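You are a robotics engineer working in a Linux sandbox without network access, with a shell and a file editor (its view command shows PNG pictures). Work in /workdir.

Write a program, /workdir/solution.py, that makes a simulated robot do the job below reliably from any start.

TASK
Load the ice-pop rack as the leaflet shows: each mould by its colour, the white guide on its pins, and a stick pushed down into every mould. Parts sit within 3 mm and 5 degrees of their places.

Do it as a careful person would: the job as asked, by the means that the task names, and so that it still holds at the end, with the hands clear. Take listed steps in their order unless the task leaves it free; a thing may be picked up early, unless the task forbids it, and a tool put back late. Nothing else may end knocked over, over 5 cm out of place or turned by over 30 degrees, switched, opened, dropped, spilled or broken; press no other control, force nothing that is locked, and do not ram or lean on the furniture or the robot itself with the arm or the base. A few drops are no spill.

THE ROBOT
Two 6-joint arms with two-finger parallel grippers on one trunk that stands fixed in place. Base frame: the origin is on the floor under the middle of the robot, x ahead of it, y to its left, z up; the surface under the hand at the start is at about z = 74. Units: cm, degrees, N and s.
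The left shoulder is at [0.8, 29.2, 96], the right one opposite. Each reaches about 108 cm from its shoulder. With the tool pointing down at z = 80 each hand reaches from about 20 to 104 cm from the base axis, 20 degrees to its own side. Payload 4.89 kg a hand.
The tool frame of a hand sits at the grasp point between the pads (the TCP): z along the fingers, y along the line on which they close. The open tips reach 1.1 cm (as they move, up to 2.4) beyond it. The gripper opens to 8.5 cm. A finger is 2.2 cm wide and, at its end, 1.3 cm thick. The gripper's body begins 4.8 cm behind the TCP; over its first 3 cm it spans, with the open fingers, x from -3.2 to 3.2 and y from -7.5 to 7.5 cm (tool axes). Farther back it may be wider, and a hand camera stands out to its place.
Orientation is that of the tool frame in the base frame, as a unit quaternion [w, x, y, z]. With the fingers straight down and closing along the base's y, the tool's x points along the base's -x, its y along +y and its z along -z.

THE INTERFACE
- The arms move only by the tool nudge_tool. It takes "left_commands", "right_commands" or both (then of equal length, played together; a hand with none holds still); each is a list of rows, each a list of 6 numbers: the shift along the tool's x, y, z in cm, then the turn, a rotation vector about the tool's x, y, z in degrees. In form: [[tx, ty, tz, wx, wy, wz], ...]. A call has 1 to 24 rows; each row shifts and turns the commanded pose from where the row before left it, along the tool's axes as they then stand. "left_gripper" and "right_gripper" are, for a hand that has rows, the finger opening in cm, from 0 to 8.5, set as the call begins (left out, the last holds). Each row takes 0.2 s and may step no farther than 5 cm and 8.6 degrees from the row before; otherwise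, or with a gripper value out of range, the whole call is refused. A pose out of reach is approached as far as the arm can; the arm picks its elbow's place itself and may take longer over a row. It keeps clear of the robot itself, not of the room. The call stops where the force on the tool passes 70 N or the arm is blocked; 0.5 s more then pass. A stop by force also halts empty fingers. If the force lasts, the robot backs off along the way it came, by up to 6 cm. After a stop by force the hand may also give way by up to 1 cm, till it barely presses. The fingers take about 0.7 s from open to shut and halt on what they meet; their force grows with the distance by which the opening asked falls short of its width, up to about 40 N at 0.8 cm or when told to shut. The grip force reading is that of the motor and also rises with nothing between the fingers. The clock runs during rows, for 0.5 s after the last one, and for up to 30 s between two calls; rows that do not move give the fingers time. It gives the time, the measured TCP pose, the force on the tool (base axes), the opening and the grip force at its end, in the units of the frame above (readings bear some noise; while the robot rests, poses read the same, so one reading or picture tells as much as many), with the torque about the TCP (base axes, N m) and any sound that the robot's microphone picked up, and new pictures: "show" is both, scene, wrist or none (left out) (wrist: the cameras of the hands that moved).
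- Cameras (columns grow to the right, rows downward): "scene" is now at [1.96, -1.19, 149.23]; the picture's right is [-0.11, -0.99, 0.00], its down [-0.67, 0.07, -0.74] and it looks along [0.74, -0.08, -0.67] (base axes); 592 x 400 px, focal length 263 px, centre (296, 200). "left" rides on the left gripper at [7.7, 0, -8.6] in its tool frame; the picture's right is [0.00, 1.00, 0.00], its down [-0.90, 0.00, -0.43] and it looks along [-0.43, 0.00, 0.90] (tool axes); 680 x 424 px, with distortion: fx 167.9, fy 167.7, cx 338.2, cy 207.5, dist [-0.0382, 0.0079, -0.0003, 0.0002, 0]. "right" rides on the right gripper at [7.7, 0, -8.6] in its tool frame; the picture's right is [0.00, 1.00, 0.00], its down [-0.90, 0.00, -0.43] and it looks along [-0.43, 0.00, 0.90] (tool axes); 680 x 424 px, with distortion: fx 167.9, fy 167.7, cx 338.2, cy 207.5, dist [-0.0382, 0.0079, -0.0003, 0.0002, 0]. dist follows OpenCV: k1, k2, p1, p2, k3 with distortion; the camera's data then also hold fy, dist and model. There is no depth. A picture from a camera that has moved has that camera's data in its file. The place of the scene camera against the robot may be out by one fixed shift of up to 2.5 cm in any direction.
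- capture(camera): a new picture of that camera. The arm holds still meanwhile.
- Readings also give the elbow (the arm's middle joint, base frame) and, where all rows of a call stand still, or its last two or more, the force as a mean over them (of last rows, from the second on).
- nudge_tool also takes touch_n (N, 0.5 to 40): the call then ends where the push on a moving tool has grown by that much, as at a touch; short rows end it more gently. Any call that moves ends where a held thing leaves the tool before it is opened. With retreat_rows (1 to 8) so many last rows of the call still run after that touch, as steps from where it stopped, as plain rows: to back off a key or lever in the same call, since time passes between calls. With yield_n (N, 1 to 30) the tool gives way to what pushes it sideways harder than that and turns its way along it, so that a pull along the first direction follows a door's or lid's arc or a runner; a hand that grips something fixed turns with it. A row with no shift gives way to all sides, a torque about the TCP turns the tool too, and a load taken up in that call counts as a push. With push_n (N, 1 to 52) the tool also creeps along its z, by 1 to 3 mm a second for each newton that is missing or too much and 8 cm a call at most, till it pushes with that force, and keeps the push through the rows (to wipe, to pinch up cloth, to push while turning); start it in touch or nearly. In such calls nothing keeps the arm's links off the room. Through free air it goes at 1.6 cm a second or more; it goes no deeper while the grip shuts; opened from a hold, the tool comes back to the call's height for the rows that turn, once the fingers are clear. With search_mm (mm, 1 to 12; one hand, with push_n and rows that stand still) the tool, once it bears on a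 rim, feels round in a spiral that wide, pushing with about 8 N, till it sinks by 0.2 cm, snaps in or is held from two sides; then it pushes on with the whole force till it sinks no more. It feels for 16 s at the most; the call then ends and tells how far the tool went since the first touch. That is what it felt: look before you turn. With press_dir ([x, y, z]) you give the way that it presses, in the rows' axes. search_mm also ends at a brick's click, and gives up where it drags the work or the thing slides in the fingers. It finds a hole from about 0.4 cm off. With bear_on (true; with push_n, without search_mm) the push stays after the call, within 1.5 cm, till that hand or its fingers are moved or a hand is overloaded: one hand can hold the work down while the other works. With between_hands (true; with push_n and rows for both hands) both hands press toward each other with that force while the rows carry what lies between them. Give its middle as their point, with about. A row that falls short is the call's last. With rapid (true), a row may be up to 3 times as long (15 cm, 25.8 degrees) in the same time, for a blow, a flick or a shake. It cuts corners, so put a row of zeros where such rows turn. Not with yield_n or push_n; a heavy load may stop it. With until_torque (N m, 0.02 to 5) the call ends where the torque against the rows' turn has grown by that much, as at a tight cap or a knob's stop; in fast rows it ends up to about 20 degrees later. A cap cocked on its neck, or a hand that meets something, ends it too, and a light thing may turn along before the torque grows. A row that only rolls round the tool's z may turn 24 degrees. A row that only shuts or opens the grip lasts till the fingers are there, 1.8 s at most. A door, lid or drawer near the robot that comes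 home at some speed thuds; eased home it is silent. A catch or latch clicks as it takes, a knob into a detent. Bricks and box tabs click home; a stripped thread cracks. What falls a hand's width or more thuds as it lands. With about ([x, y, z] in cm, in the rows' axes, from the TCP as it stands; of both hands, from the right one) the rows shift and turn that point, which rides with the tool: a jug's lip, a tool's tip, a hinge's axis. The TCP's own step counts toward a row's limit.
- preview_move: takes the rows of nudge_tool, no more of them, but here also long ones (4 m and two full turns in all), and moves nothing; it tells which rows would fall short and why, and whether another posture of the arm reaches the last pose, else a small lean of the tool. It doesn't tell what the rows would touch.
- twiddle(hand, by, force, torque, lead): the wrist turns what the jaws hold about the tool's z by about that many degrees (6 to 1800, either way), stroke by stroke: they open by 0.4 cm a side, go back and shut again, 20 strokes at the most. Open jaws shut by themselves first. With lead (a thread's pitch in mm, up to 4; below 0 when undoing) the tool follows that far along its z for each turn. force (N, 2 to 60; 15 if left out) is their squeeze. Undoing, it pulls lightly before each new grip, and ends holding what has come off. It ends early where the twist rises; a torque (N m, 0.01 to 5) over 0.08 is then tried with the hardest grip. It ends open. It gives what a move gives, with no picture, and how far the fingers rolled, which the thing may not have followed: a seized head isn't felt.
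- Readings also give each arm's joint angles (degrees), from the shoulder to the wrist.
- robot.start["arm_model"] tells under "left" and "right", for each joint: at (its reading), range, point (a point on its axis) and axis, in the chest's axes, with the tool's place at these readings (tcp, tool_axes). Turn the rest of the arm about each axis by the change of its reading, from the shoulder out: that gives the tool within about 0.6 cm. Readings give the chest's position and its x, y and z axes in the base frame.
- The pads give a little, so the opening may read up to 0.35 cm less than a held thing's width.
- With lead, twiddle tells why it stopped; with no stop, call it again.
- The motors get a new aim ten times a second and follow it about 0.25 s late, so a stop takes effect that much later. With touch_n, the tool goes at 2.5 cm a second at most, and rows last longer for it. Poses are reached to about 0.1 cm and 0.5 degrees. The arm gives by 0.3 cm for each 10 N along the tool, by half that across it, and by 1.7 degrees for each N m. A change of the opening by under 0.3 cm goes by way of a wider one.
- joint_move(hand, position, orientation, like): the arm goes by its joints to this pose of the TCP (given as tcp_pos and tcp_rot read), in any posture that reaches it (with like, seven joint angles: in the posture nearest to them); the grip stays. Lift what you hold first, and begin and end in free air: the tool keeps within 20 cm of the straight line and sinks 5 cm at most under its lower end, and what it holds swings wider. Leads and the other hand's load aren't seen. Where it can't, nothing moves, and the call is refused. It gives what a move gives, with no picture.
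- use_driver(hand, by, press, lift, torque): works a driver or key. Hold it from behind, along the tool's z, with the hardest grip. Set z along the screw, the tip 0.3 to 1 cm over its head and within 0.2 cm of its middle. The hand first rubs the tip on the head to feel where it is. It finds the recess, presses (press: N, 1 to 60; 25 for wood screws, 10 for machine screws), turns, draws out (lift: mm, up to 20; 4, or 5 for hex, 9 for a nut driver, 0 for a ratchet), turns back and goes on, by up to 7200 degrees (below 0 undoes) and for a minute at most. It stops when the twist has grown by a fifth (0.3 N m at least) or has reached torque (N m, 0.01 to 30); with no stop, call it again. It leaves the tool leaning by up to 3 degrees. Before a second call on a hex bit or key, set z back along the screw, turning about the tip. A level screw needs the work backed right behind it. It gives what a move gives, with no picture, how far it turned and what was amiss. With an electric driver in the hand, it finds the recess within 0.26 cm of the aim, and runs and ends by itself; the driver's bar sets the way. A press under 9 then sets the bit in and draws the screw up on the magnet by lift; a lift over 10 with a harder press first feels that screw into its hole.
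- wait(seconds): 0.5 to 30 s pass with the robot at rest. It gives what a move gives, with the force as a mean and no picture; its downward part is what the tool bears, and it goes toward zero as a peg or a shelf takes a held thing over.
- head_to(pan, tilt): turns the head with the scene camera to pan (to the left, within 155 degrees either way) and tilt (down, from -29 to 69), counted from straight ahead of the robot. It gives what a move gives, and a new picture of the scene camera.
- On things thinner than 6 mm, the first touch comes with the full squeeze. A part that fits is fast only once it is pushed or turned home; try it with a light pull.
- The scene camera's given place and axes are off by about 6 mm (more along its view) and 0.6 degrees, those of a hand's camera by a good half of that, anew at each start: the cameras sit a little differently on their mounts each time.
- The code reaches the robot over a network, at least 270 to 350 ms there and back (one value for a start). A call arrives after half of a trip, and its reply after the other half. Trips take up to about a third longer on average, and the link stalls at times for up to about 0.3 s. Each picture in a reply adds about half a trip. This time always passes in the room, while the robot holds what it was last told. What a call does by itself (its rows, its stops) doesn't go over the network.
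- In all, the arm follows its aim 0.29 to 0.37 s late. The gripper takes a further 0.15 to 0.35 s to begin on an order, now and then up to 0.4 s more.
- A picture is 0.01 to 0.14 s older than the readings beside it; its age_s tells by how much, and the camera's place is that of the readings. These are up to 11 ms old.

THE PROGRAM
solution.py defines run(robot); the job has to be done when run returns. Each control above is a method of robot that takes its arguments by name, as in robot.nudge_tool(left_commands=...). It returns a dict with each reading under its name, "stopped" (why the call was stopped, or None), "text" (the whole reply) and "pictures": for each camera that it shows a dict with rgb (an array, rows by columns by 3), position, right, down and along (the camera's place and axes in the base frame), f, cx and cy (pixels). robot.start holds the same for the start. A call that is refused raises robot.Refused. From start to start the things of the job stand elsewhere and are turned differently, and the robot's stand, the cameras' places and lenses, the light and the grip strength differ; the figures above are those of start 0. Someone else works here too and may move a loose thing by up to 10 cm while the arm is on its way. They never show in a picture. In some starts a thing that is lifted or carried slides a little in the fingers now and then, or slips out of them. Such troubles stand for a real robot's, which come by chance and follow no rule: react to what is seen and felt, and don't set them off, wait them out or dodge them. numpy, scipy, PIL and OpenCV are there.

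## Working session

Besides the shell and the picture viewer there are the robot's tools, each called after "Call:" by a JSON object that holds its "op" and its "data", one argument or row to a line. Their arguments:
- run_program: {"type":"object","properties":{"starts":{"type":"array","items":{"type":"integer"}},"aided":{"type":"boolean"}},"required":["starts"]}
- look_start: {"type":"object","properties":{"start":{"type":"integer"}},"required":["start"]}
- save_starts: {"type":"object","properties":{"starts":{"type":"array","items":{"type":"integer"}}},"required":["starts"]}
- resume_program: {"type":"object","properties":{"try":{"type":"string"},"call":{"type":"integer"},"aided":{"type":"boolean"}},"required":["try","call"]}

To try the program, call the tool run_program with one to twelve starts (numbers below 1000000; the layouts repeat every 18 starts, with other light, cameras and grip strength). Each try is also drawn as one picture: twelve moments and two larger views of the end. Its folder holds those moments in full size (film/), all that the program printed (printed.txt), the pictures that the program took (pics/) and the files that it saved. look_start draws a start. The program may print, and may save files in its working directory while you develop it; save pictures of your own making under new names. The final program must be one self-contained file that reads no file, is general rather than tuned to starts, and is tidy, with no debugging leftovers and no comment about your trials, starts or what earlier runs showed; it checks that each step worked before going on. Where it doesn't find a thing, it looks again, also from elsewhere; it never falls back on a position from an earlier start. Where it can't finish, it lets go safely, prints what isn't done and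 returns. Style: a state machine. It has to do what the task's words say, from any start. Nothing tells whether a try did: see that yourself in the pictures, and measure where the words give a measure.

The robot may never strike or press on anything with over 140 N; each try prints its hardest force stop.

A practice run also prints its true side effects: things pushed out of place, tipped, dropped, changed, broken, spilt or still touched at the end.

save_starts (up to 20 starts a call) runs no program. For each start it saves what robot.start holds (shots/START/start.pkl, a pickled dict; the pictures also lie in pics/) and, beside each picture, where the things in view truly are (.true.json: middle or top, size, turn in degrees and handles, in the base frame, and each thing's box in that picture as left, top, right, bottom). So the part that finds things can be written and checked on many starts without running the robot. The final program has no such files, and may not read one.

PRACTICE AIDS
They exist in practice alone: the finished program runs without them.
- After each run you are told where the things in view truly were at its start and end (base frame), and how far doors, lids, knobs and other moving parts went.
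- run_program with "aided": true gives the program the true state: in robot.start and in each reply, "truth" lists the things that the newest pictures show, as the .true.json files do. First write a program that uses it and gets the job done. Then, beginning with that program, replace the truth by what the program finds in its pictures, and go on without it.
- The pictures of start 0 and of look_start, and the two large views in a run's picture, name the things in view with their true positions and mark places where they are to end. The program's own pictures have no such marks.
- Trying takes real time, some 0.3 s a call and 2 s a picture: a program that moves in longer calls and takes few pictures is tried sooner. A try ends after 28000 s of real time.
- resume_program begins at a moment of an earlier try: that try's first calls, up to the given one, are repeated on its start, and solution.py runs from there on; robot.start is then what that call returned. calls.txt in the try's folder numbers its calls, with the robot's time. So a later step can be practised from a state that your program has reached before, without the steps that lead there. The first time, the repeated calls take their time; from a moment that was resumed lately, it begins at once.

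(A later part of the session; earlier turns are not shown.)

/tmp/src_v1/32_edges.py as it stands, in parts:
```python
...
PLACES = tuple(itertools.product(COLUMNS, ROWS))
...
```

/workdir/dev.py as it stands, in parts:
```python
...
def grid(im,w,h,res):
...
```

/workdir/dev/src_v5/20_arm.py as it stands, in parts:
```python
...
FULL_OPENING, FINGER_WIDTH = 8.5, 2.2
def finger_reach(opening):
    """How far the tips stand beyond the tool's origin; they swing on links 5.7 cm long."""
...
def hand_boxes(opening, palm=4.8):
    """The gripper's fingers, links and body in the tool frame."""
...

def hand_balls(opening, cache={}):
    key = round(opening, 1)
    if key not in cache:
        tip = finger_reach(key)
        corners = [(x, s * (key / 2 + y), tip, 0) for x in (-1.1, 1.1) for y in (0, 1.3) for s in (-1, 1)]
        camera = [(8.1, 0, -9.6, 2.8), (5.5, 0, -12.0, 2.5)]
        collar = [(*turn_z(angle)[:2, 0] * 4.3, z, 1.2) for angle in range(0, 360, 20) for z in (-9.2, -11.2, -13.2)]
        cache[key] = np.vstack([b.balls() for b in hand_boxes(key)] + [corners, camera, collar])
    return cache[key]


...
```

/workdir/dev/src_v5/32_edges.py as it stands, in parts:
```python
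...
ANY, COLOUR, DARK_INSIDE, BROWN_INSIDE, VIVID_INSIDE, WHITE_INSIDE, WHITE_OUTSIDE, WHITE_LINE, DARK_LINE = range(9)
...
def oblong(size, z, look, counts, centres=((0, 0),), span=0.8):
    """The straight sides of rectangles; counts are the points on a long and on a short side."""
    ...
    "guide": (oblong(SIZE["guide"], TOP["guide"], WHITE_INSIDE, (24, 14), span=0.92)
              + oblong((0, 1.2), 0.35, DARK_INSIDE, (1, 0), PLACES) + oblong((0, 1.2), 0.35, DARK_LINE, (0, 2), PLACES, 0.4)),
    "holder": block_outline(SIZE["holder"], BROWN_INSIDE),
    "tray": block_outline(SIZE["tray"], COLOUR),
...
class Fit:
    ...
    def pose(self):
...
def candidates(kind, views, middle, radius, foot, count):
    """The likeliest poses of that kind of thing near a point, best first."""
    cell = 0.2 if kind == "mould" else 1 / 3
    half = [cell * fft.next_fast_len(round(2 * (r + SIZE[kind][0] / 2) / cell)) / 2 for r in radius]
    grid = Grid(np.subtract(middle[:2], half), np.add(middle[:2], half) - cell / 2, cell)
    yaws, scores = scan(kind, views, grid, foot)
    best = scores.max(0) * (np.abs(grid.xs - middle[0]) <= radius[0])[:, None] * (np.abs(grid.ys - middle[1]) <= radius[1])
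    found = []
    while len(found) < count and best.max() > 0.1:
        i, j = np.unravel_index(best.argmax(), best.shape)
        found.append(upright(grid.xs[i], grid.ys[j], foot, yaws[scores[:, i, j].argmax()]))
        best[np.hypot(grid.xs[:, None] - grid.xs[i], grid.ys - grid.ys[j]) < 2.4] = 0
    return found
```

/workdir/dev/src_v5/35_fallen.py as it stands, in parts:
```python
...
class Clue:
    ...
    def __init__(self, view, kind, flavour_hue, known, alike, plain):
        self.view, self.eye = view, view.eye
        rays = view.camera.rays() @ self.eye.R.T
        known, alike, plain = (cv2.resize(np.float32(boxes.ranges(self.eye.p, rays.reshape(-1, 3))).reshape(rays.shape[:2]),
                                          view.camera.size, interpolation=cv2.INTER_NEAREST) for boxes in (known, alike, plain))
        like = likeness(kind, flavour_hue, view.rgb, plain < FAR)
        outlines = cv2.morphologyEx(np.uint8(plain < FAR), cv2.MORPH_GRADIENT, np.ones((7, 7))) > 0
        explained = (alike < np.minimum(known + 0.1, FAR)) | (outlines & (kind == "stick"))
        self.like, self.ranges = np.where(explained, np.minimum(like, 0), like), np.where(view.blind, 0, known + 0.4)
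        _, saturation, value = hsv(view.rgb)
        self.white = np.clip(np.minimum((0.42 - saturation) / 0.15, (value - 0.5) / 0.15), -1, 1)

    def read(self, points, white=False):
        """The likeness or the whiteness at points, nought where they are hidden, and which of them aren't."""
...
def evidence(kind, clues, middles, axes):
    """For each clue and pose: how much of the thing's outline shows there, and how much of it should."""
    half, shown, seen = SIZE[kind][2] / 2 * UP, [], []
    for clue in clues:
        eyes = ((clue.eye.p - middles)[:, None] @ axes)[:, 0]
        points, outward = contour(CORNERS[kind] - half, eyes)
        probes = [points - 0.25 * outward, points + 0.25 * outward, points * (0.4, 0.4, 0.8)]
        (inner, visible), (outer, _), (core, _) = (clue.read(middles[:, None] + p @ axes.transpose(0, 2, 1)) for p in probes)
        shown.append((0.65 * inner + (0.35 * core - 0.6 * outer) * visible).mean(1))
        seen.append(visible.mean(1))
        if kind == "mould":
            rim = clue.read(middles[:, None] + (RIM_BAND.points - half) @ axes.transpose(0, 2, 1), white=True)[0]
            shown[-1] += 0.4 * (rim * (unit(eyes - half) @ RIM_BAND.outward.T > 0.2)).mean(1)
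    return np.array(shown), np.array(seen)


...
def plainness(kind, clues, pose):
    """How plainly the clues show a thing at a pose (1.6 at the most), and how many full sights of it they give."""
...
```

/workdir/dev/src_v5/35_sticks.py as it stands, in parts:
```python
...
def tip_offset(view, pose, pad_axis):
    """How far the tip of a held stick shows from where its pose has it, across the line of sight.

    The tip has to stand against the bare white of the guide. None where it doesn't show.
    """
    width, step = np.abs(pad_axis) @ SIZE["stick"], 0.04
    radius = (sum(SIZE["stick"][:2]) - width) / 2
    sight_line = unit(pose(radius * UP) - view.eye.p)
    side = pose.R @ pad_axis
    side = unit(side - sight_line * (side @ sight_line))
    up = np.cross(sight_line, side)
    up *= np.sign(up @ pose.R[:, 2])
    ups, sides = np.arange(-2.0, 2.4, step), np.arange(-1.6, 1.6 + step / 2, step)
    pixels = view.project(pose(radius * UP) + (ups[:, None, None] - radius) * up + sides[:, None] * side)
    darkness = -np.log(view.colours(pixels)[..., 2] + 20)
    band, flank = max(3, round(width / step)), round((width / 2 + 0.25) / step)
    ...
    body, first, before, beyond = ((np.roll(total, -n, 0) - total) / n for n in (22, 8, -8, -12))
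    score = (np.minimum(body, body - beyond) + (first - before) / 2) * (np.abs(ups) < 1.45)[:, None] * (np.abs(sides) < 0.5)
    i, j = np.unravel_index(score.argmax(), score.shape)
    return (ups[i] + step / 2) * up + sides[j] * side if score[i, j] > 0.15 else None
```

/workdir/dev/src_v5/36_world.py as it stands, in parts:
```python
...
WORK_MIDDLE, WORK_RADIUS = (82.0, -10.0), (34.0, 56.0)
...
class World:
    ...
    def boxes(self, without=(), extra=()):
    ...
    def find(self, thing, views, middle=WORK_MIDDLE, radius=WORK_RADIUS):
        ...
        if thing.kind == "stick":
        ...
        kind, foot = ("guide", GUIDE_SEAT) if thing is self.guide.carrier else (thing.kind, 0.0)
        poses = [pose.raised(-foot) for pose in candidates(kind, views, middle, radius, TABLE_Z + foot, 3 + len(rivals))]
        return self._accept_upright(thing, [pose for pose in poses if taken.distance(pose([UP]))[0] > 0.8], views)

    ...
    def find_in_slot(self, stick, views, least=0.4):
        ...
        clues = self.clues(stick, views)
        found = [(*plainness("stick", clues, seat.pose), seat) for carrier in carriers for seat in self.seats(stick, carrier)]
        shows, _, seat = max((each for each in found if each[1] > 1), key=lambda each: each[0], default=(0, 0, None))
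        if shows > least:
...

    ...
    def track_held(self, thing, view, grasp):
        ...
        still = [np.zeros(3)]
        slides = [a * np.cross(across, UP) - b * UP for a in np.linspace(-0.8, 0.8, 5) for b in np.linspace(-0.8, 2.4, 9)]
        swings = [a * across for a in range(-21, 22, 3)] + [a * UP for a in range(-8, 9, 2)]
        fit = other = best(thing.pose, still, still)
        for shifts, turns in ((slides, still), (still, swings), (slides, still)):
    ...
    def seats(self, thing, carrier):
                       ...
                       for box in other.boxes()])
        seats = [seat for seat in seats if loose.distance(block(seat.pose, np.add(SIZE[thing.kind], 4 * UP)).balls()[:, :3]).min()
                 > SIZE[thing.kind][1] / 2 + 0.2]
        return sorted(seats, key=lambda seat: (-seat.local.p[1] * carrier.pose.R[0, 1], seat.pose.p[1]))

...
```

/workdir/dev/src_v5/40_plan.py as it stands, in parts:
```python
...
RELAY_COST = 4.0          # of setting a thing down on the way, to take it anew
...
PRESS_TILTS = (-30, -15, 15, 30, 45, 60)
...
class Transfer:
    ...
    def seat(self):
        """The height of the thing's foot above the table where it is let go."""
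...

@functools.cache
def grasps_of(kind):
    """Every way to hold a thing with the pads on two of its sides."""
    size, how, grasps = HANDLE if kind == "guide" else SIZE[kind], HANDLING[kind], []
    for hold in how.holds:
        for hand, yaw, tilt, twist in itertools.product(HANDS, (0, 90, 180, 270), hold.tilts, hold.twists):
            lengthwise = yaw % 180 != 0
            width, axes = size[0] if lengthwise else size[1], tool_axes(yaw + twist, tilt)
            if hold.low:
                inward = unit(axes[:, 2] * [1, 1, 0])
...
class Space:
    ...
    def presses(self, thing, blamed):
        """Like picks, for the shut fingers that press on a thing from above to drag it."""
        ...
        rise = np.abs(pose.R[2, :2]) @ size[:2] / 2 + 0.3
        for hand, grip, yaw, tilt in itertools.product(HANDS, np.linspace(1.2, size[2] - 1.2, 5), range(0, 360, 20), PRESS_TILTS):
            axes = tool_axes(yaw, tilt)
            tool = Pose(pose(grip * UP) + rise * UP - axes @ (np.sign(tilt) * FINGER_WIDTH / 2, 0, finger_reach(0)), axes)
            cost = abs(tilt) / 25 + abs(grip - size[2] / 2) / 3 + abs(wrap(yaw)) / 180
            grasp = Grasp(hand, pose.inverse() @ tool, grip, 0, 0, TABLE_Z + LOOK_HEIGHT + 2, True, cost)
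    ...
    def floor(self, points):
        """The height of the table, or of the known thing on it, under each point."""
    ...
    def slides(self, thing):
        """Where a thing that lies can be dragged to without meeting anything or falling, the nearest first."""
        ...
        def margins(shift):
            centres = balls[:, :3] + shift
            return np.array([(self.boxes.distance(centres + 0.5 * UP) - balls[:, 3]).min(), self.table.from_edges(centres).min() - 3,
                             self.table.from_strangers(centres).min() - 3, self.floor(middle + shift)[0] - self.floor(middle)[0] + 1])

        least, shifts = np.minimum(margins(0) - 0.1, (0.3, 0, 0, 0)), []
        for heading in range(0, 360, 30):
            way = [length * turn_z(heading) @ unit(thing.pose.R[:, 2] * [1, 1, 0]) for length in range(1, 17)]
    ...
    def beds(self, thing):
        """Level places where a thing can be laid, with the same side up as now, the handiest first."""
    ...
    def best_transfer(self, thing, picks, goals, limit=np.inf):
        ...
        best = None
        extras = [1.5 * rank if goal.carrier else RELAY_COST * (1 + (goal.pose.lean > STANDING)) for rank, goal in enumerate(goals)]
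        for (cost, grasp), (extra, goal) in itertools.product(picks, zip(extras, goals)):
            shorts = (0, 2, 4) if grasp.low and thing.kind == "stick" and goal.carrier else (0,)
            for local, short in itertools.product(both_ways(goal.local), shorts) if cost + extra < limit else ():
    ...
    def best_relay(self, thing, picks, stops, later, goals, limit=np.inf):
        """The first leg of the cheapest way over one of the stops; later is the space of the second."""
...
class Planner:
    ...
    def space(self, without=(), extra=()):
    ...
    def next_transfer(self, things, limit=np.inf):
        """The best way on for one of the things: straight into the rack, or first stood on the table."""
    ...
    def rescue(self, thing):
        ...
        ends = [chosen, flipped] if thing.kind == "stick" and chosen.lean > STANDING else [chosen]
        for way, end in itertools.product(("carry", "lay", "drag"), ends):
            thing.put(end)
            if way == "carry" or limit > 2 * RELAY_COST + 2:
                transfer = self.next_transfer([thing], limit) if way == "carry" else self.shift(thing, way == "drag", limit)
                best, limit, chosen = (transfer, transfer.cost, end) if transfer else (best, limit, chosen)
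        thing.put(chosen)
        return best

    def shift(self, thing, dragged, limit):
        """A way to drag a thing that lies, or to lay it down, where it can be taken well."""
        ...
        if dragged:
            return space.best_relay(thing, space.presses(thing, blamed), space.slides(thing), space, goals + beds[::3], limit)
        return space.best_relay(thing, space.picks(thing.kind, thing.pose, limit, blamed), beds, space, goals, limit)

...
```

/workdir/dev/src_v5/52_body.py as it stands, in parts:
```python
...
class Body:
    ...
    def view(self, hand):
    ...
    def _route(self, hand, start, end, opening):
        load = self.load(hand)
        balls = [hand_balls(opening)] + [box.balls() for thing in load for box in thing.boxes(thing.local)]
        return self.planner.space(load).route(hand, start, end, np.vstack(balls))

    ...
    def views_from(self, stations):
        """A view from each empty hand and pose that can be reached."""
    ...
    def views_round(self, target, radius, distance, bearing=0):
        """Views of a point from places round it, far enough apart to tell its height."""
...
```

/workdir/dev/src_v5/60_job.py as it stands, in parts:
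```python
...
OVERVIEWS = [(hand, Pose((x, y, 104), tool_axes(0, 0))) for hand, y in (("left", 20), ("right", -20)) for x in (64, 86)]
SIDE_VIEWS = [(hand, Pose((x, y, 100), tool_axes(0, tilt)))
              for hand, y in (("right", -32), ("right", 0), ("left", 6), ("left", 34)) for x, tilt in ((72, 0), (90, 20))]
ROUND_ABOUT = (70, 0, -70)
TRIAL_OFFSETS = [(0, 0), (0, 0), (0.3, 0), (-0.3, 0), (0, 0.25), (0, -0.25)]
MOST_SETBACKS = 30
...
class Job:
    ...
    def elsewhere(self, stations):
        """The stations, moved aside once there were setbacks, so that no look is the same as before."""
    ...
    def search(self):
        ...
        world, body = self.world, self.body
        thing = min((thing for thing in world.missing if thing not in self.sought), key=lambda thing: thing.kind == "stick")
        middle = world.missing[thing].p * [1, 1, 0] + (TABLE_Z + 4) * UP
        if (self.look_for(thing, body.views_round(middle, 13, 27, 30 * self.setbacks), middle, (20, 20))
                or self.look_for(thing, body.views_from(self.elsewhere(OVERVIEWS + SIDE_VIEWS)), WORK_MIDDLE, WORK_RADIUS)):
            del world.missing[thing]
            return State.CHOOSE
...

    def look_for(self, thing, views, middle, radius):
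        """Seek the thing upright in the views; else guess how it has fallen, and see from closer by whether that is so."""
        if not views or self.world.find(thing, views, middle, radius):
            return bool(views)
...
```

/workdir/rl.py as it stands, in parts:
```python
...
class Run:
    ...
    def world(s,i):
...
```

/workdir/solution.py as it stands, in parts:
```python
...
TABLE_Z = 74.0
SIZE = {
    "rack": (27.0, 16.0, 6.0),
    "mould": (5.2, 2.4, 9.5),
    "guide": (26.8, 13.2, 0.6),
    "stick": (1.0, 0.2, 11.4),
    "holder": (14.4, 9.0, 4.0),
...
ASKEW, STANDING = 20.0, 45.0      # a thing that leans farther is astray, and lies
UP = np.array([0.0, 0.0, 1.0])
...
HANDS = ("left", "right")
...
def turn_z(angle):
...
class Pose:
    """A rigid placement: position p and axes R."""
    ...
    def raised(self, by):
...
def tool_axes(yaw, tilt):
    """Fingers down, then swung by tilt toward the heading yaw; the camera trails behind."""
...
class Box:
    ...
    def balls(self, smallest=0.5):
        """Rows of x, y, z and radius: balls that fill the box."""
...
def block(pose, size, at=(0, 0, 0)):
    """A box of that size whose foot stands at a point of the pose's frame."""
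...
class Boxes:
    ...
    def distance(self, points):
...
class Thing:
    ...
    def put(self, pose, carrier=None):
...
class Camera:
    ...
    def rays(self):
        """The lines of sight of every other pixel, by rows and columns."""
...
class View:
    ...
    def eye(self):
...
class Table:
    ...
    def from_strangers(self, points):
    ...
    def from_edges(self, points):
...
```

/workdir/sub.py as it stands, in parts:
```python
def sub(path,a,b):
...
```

```bash
cd /workdir && cat sub.py && cp solution.py dev/solution_before_tidy.py && cat > tidy1.py <<'EOF'
exec(open('/workdir/sub.py').read())
sub('src/32_edges.py', '''              + oblong((0, 1.2), 0.35, DARK_INSIDE, (1, 0), PLACES) + oblong((0, 1.2), 0.35, DARK_LINE, (0, 2), PLACES, 0.4)),''',
'''              + oblong((0, 1.2), 0.35, DARK_INSIDE, (1, 0), PLACES)
              + oblong((0, 1.2), 0.35, DARK_LINE, (0, 2), PLACES, 0.4)),''')
sub('src/32_edges.py', '''    best = scores.max(0) * (np.abs(grid.xs - middle[0]) <= radius[0])[:, None] * (np.abs(grid.ys - middle[1]) <= radius[1])
    found = []
''', '''    near = (np.abs(grid.xs - middle[0]) <= radius[0])[:, None] & (np.abs(grid.ys - middle[1]) <= radius[1])
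    best, found = scores.max(0) * near, []
''')
sub('src/35_fallen.py', '''        rays = view.camera.rays() @ self.eye.R.T
        known, alike, plain = (cv2.resize(np.float32(boxes.ranges(self.eye.p, rays.reshape(-1, 3))).reshape(rays.shape[:2]),
                                          view.camera.size, interpolation=cv2.INTER_NEAREST) for boxes in (known, alike, plain))
''', '''        rays = view.camera.rays() @ self.eye.R.T

        def range_image(boxes):
            ranges = np.float32(boxes.ranges(self.eye.p, rays.reshape(-1, 3))).reshape(rays.shape[:2])
            return cv2.resize(ranges, view.camera.size, interpolation=cv2.INTER_NEAREST)

        known, alike, plain = map(range_image, (known, alike, plain))
''')
sub('src/35_fallen.py', '''        (inner, visible), (outer, _), (core, _) = (clue.read(middles[:, None] + p @ axes.transpose(0, 2, 1)) for p in probes)
''', '''        probes = [middles[:, None] + probe @ axes.transpose(0, 2, 1) for probe in probes]
        (inner, visible), (outer, _), (core, _) = map(clue.read, probes)
''')
sub('src/35_sticks.py', '''    score = (np.minimum(body, body - beyond) + (first - before) / 2) * (np.abs(ups) < 1.45)[:, None] * (np.abs(sides) < 0.5)
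''', '''    near = (np.abs(ups) < 1.45)[:, None] & (np.abs(sides) < 0.5)
    score = (np.minimum(body, body - beyond) + (first - before) / 2) * near
''')
sub('src/36_world.py', '''        poses = [pose.raised(-foot) for pose in candidates(kind, views, middle, radius, TABLE_Z + foot, 3 + len(rivals))]
''', '''        poses = candidates(kind, views, middle, radius, TABLE_Z + foot, 3 + len(rivals))
        poses = [pose.raised(-foot) for pose in poses]
''')
sub('src/36_world.py', '''        found = [(*plainness("stick", clues, seat.pose), seat) for carrier in carriers for seat in self.seats(stick, carrier)]
''', '''        seats = [seat for carrier in carriers for seat in self.seats(stick, carrier)]
        found = [(*plainness("stick", clues, seat.pose), seat) for seat in seats]
''')
sub('src/36_world.py', '''        slides = [a * np.cross(across, UP) - b * UP for a in np.linspace(-0.8, 0.8, 5) for b in np.linspace(-0.8, 2.4, 9)]
''', '''        slides = [a * np.cross(across, UP) - b * UP
                  for a in np.linspace(-0.8, 0.8, 5) for b in np.linspace(-0.8, 2.4, 9)]
''')
sub('src/36_world.py', '''        seats = [seat for seat in seats if loose.distance(block(seat.pose, np.add(SIZE[thing.kind], 4 * UP)).balls()[:, :3]).min()
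                 > SIZE[thing.kind][1] / 2 + 0.2]
''', '''        room = np.add(SIZE[thing.kind], 4 * UP)
        seats = [seat for seat in seats
                 if loose.distance(block(seat.pose, room).balls()[:, :3]).min() > room[1] / 2 + 0.2]
''')
sub('src/40_plan.py', '''        for hand, grip, yaw, tilt in itertools.product(HANDS, np.linspace(1.2, size[2] - 1.2, 5), range(0, 360, 20), PRESS_TILTS):
            axes = tool_axes(yaw, tilt)
            tool = Pose(pose(grip * UP) + rise * UP - axes @ (np.sign(tilt) * FINGER_WIDTH / 2, 0, finger_reach(0)), axes)
''', '''        grips = np.linspace(1.2, size[2] - 1.2, 5)
        for hand, grip, yaw, tilt in itertools.product(HANDS, grips, range(0, 360, 20), PRESS_TILTS):
            axes, corner = tool_axes(yaw, tilt), (np.sign(tilt) * FINGER_WIDTH / 2, 0, finger_reach(0))
            tool = Pose(pose(grip * UP) + rise * UP - axes @ corner, axes)
''')
sub('src/40_plan.py', '''            return np.array([(self.boxes.distance(centres + 0.5 * UP) - balls[:, 3]).min(), self.table.from_edges(centres).min() - 3,
                             self.table.from_strangers(centres).min() - 3, self.floor(middle + shift)[0] - self.floor(middle)[0] + 1])
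''', '''            return np.array([(self.boxes.distance(centres + 0.5 * UP) - balls[:, 3]).min(),
                             self.table.from_edges(centres).min() - 3,
                             self.table.from_strangers(centres).min() - 3,
                             self.floor(middle + shift)[0] - self.floor(middle)[0] + 1])
''')
sub('src/40_plan.py', '''        extras = [1.5 * rank if goal.carrier else RELAY_COST * (1 + (goal.pose.lean > STANDING)) for rank, goal in enumerate(goals)]
''', '''        extras = [1.5 * rank if goal.carrier else RELAY_COST * (1 + (goal.pose.lean > STANDING))
                  for rank, goal in enumerate(goals)]
''')
sub('src/40_plan.py', '''        for way, end in itertools.product(("carry", "lay", "drag"), ends):
            thing.put(end)
            if way == "carry" or limit > 2 * RELAY_COST + 2:
                transfer = self.next_transfer([thing], limit) if way == "carry" else self.shift(thing, way == "drag", limit)
                best, limit, chosen = (transfer, transfer.cost, end) if transfer else (best, limit, chosen)
''', '''        for way, end in itertools.product(("carry", "lay", "drag"), ends):
            thing.put(end)
            if way == "carry":
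                transfer = self.next_transfer([thing], limit)
            else:
                transfer = self.shift(thing, way == "drag", limit) if limit > 2 * RELAY_COST + 2 else None
            if transfer:
                best, limit, chosen = transfer, transfer.cost, end
''')
sub('src/40_plan.py', '''            return space.best_relay(thing, space.presses(thing, blamed), space.slides(thing), space, goals + beds[::3], limit)
''', '''            presses = space.presses(thing, blamed)
            return space.best_relay(thing, presses, space.slides(thing), space, goals + beds[::3], limit)
''')
sub('src/60_job.py', '''              for hand, y in (("right", -32), ("right", 0), ("left", 6), ("left", 34)) for x, tilt in ((72, 0), (90, 20))]
''', '''              for hand, y in (("right", -32), ("right", 0), ("left", 6), ("left", 34))
              for x, tilt in ((72, 0), (90, 20))]
''')
sub('src/60_job.py', '''        thing = min((thing for thing in world.missing if thing not in self.sought), key=lambda thing: thing.kind == "stick")
        middle = world.missing[thing].p * [1, 1, 0] + (TABLE_Z + 4) * UP
        if (self.look_for(thing, body.views_round(middle, 13, 27, 30 * self.setbacks), middle, (20, 20))
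                or self.look_for(thing, body.views_from(self.elsewhere(OVERVIEWS + SIDE_VIEWS)), WORK_MIDDLE, WORK_RADIUS)):
''', '''        wanted = [thing for thing in world.missing if thing not in self.sought]
        thing = min(wanted, key=lambda thing: thing.kind == "stick")
        middle = world.missing[thing].p * [1, 1, 0] + (TABLE_Z + 4) * UP
        if (self.look_for(thing, body.views_round(middle, 13, 27, 30 * self.setbacks), middle, (20, 20))
                or self.look_for(thing, body.views_from(self.elsewhere(OVERVIEWS + SIDE_VIEWS)))):
''')
sub('src/60_job.py', '''    def look_for(self, thing, views, middle, radius):
        """Seek the thing upright in the views; else guess how it has fallen, and see from closer by whether that is so."""
''', '''    def look_for(self, thing, views, middle=WORK_MIDDLE, radius=WORK_RADIUS):
        """Seek the thing upright in the views; else guess how it has fallen, and check that from closer by."""
''')
sub('src/20_arm.py', '''def hand_balls(opening, cache={}):
    key = round(opening, 1)
    if key not in cache:
        tip = finger_reach(key)
        corners = [(x, s * (key / 2 + y), tip, 0) for x in (-1.1, 1.1) for y in (0, 1.3) for s in (-1, 1)]
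        camera = [(8.1, 0, -9.6, 2.8), (5.5, 0, -12.0, 2.5)]
        collar = [(*turn_z(angle)[:2, 0] * 4.3, z, 1.2) for angle in range(0, 360, 20) for z in (-9.2, -11.2, -13.2)]
        cache[key] = np.vstack([b.balls() for b in hand_boxes(key)] + [corners, camera, collar])
    return cache[key]
''', '''@functools.cache
def hand_balls(opening):
    """Balls that cover the gripper, its camera and its collar, in the tool frame."""
    tip = finger_reach(opening)
    corners = [(x, s * (opening / 2 + y), tip, 0) for x in (-1.1, 1.1) for y in (0, 1.3) for s in (-1, 1)]
    camera = [(8.1, 0, -9.6, 2.8), (5.5, 0, -12.0, 2.5)]
    collar = [(*turn_z(angle)[:2, 0] * 4.3, z, 1.2) for angle in range(0, 360, 20) for z in (-9.2, -11.2, -13.2)]
    return np.vstack([b.balls() for b in hand_boxes(opening)] + [corners, camera, collar])
''')
sub('src/52_body.py', '''        balls = [hand_balls(opening)] + [box.balls() for thing in load for box in thing.boxes(thing.local)]
''', '''        balls = [hand_balls(round(opening, 1))] + [box.balls() for thing in load for box in thing.boxes(thing.local)]
''')
EOF
python3 tidy1.py
cat > build.sh <<'EOF'
#!/bin/bash
# build.sh [dev files...]: solution.py = src/*.py (+ dev files)
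cd /workdir
python3 - "$@" <<'PY'
import sys, glob, ast
parts = [open(f).read().strip("\n") for f in sorted(glob.glob("src/*.py")) + sys.argv[1:]]
text = "\n\n\n".join(parts) + "\n"
ast.parse(text)
open("solution.py", "w").write(text)
PY
wc -l solution.py
EOF
./build.sh; awk 'length>120 {print FILENAME": "FNR": "length}' solution.py; python3 -m pyflakes solution.py 2>&1 | head; python3 -c "import solution"; grep -n "hand_balls" solution.py
```

```text
def sub(path,a,b):
    path='/workdir/'+path; s=open(path).read(); assert s.count(a)==1,(path,a,s.count(a)); open(path,'w').write(s.replace(a,b))
2150 solution.py
python3.13: No module named pyflakes
236:def hand_balls(opening):
1342:        balls = hand_balls(opening)
1739:        balls = [hand_balls(round(opening, 1))] + [box.balls() for thing in load for box in thing.boxes(thing.local)]
```

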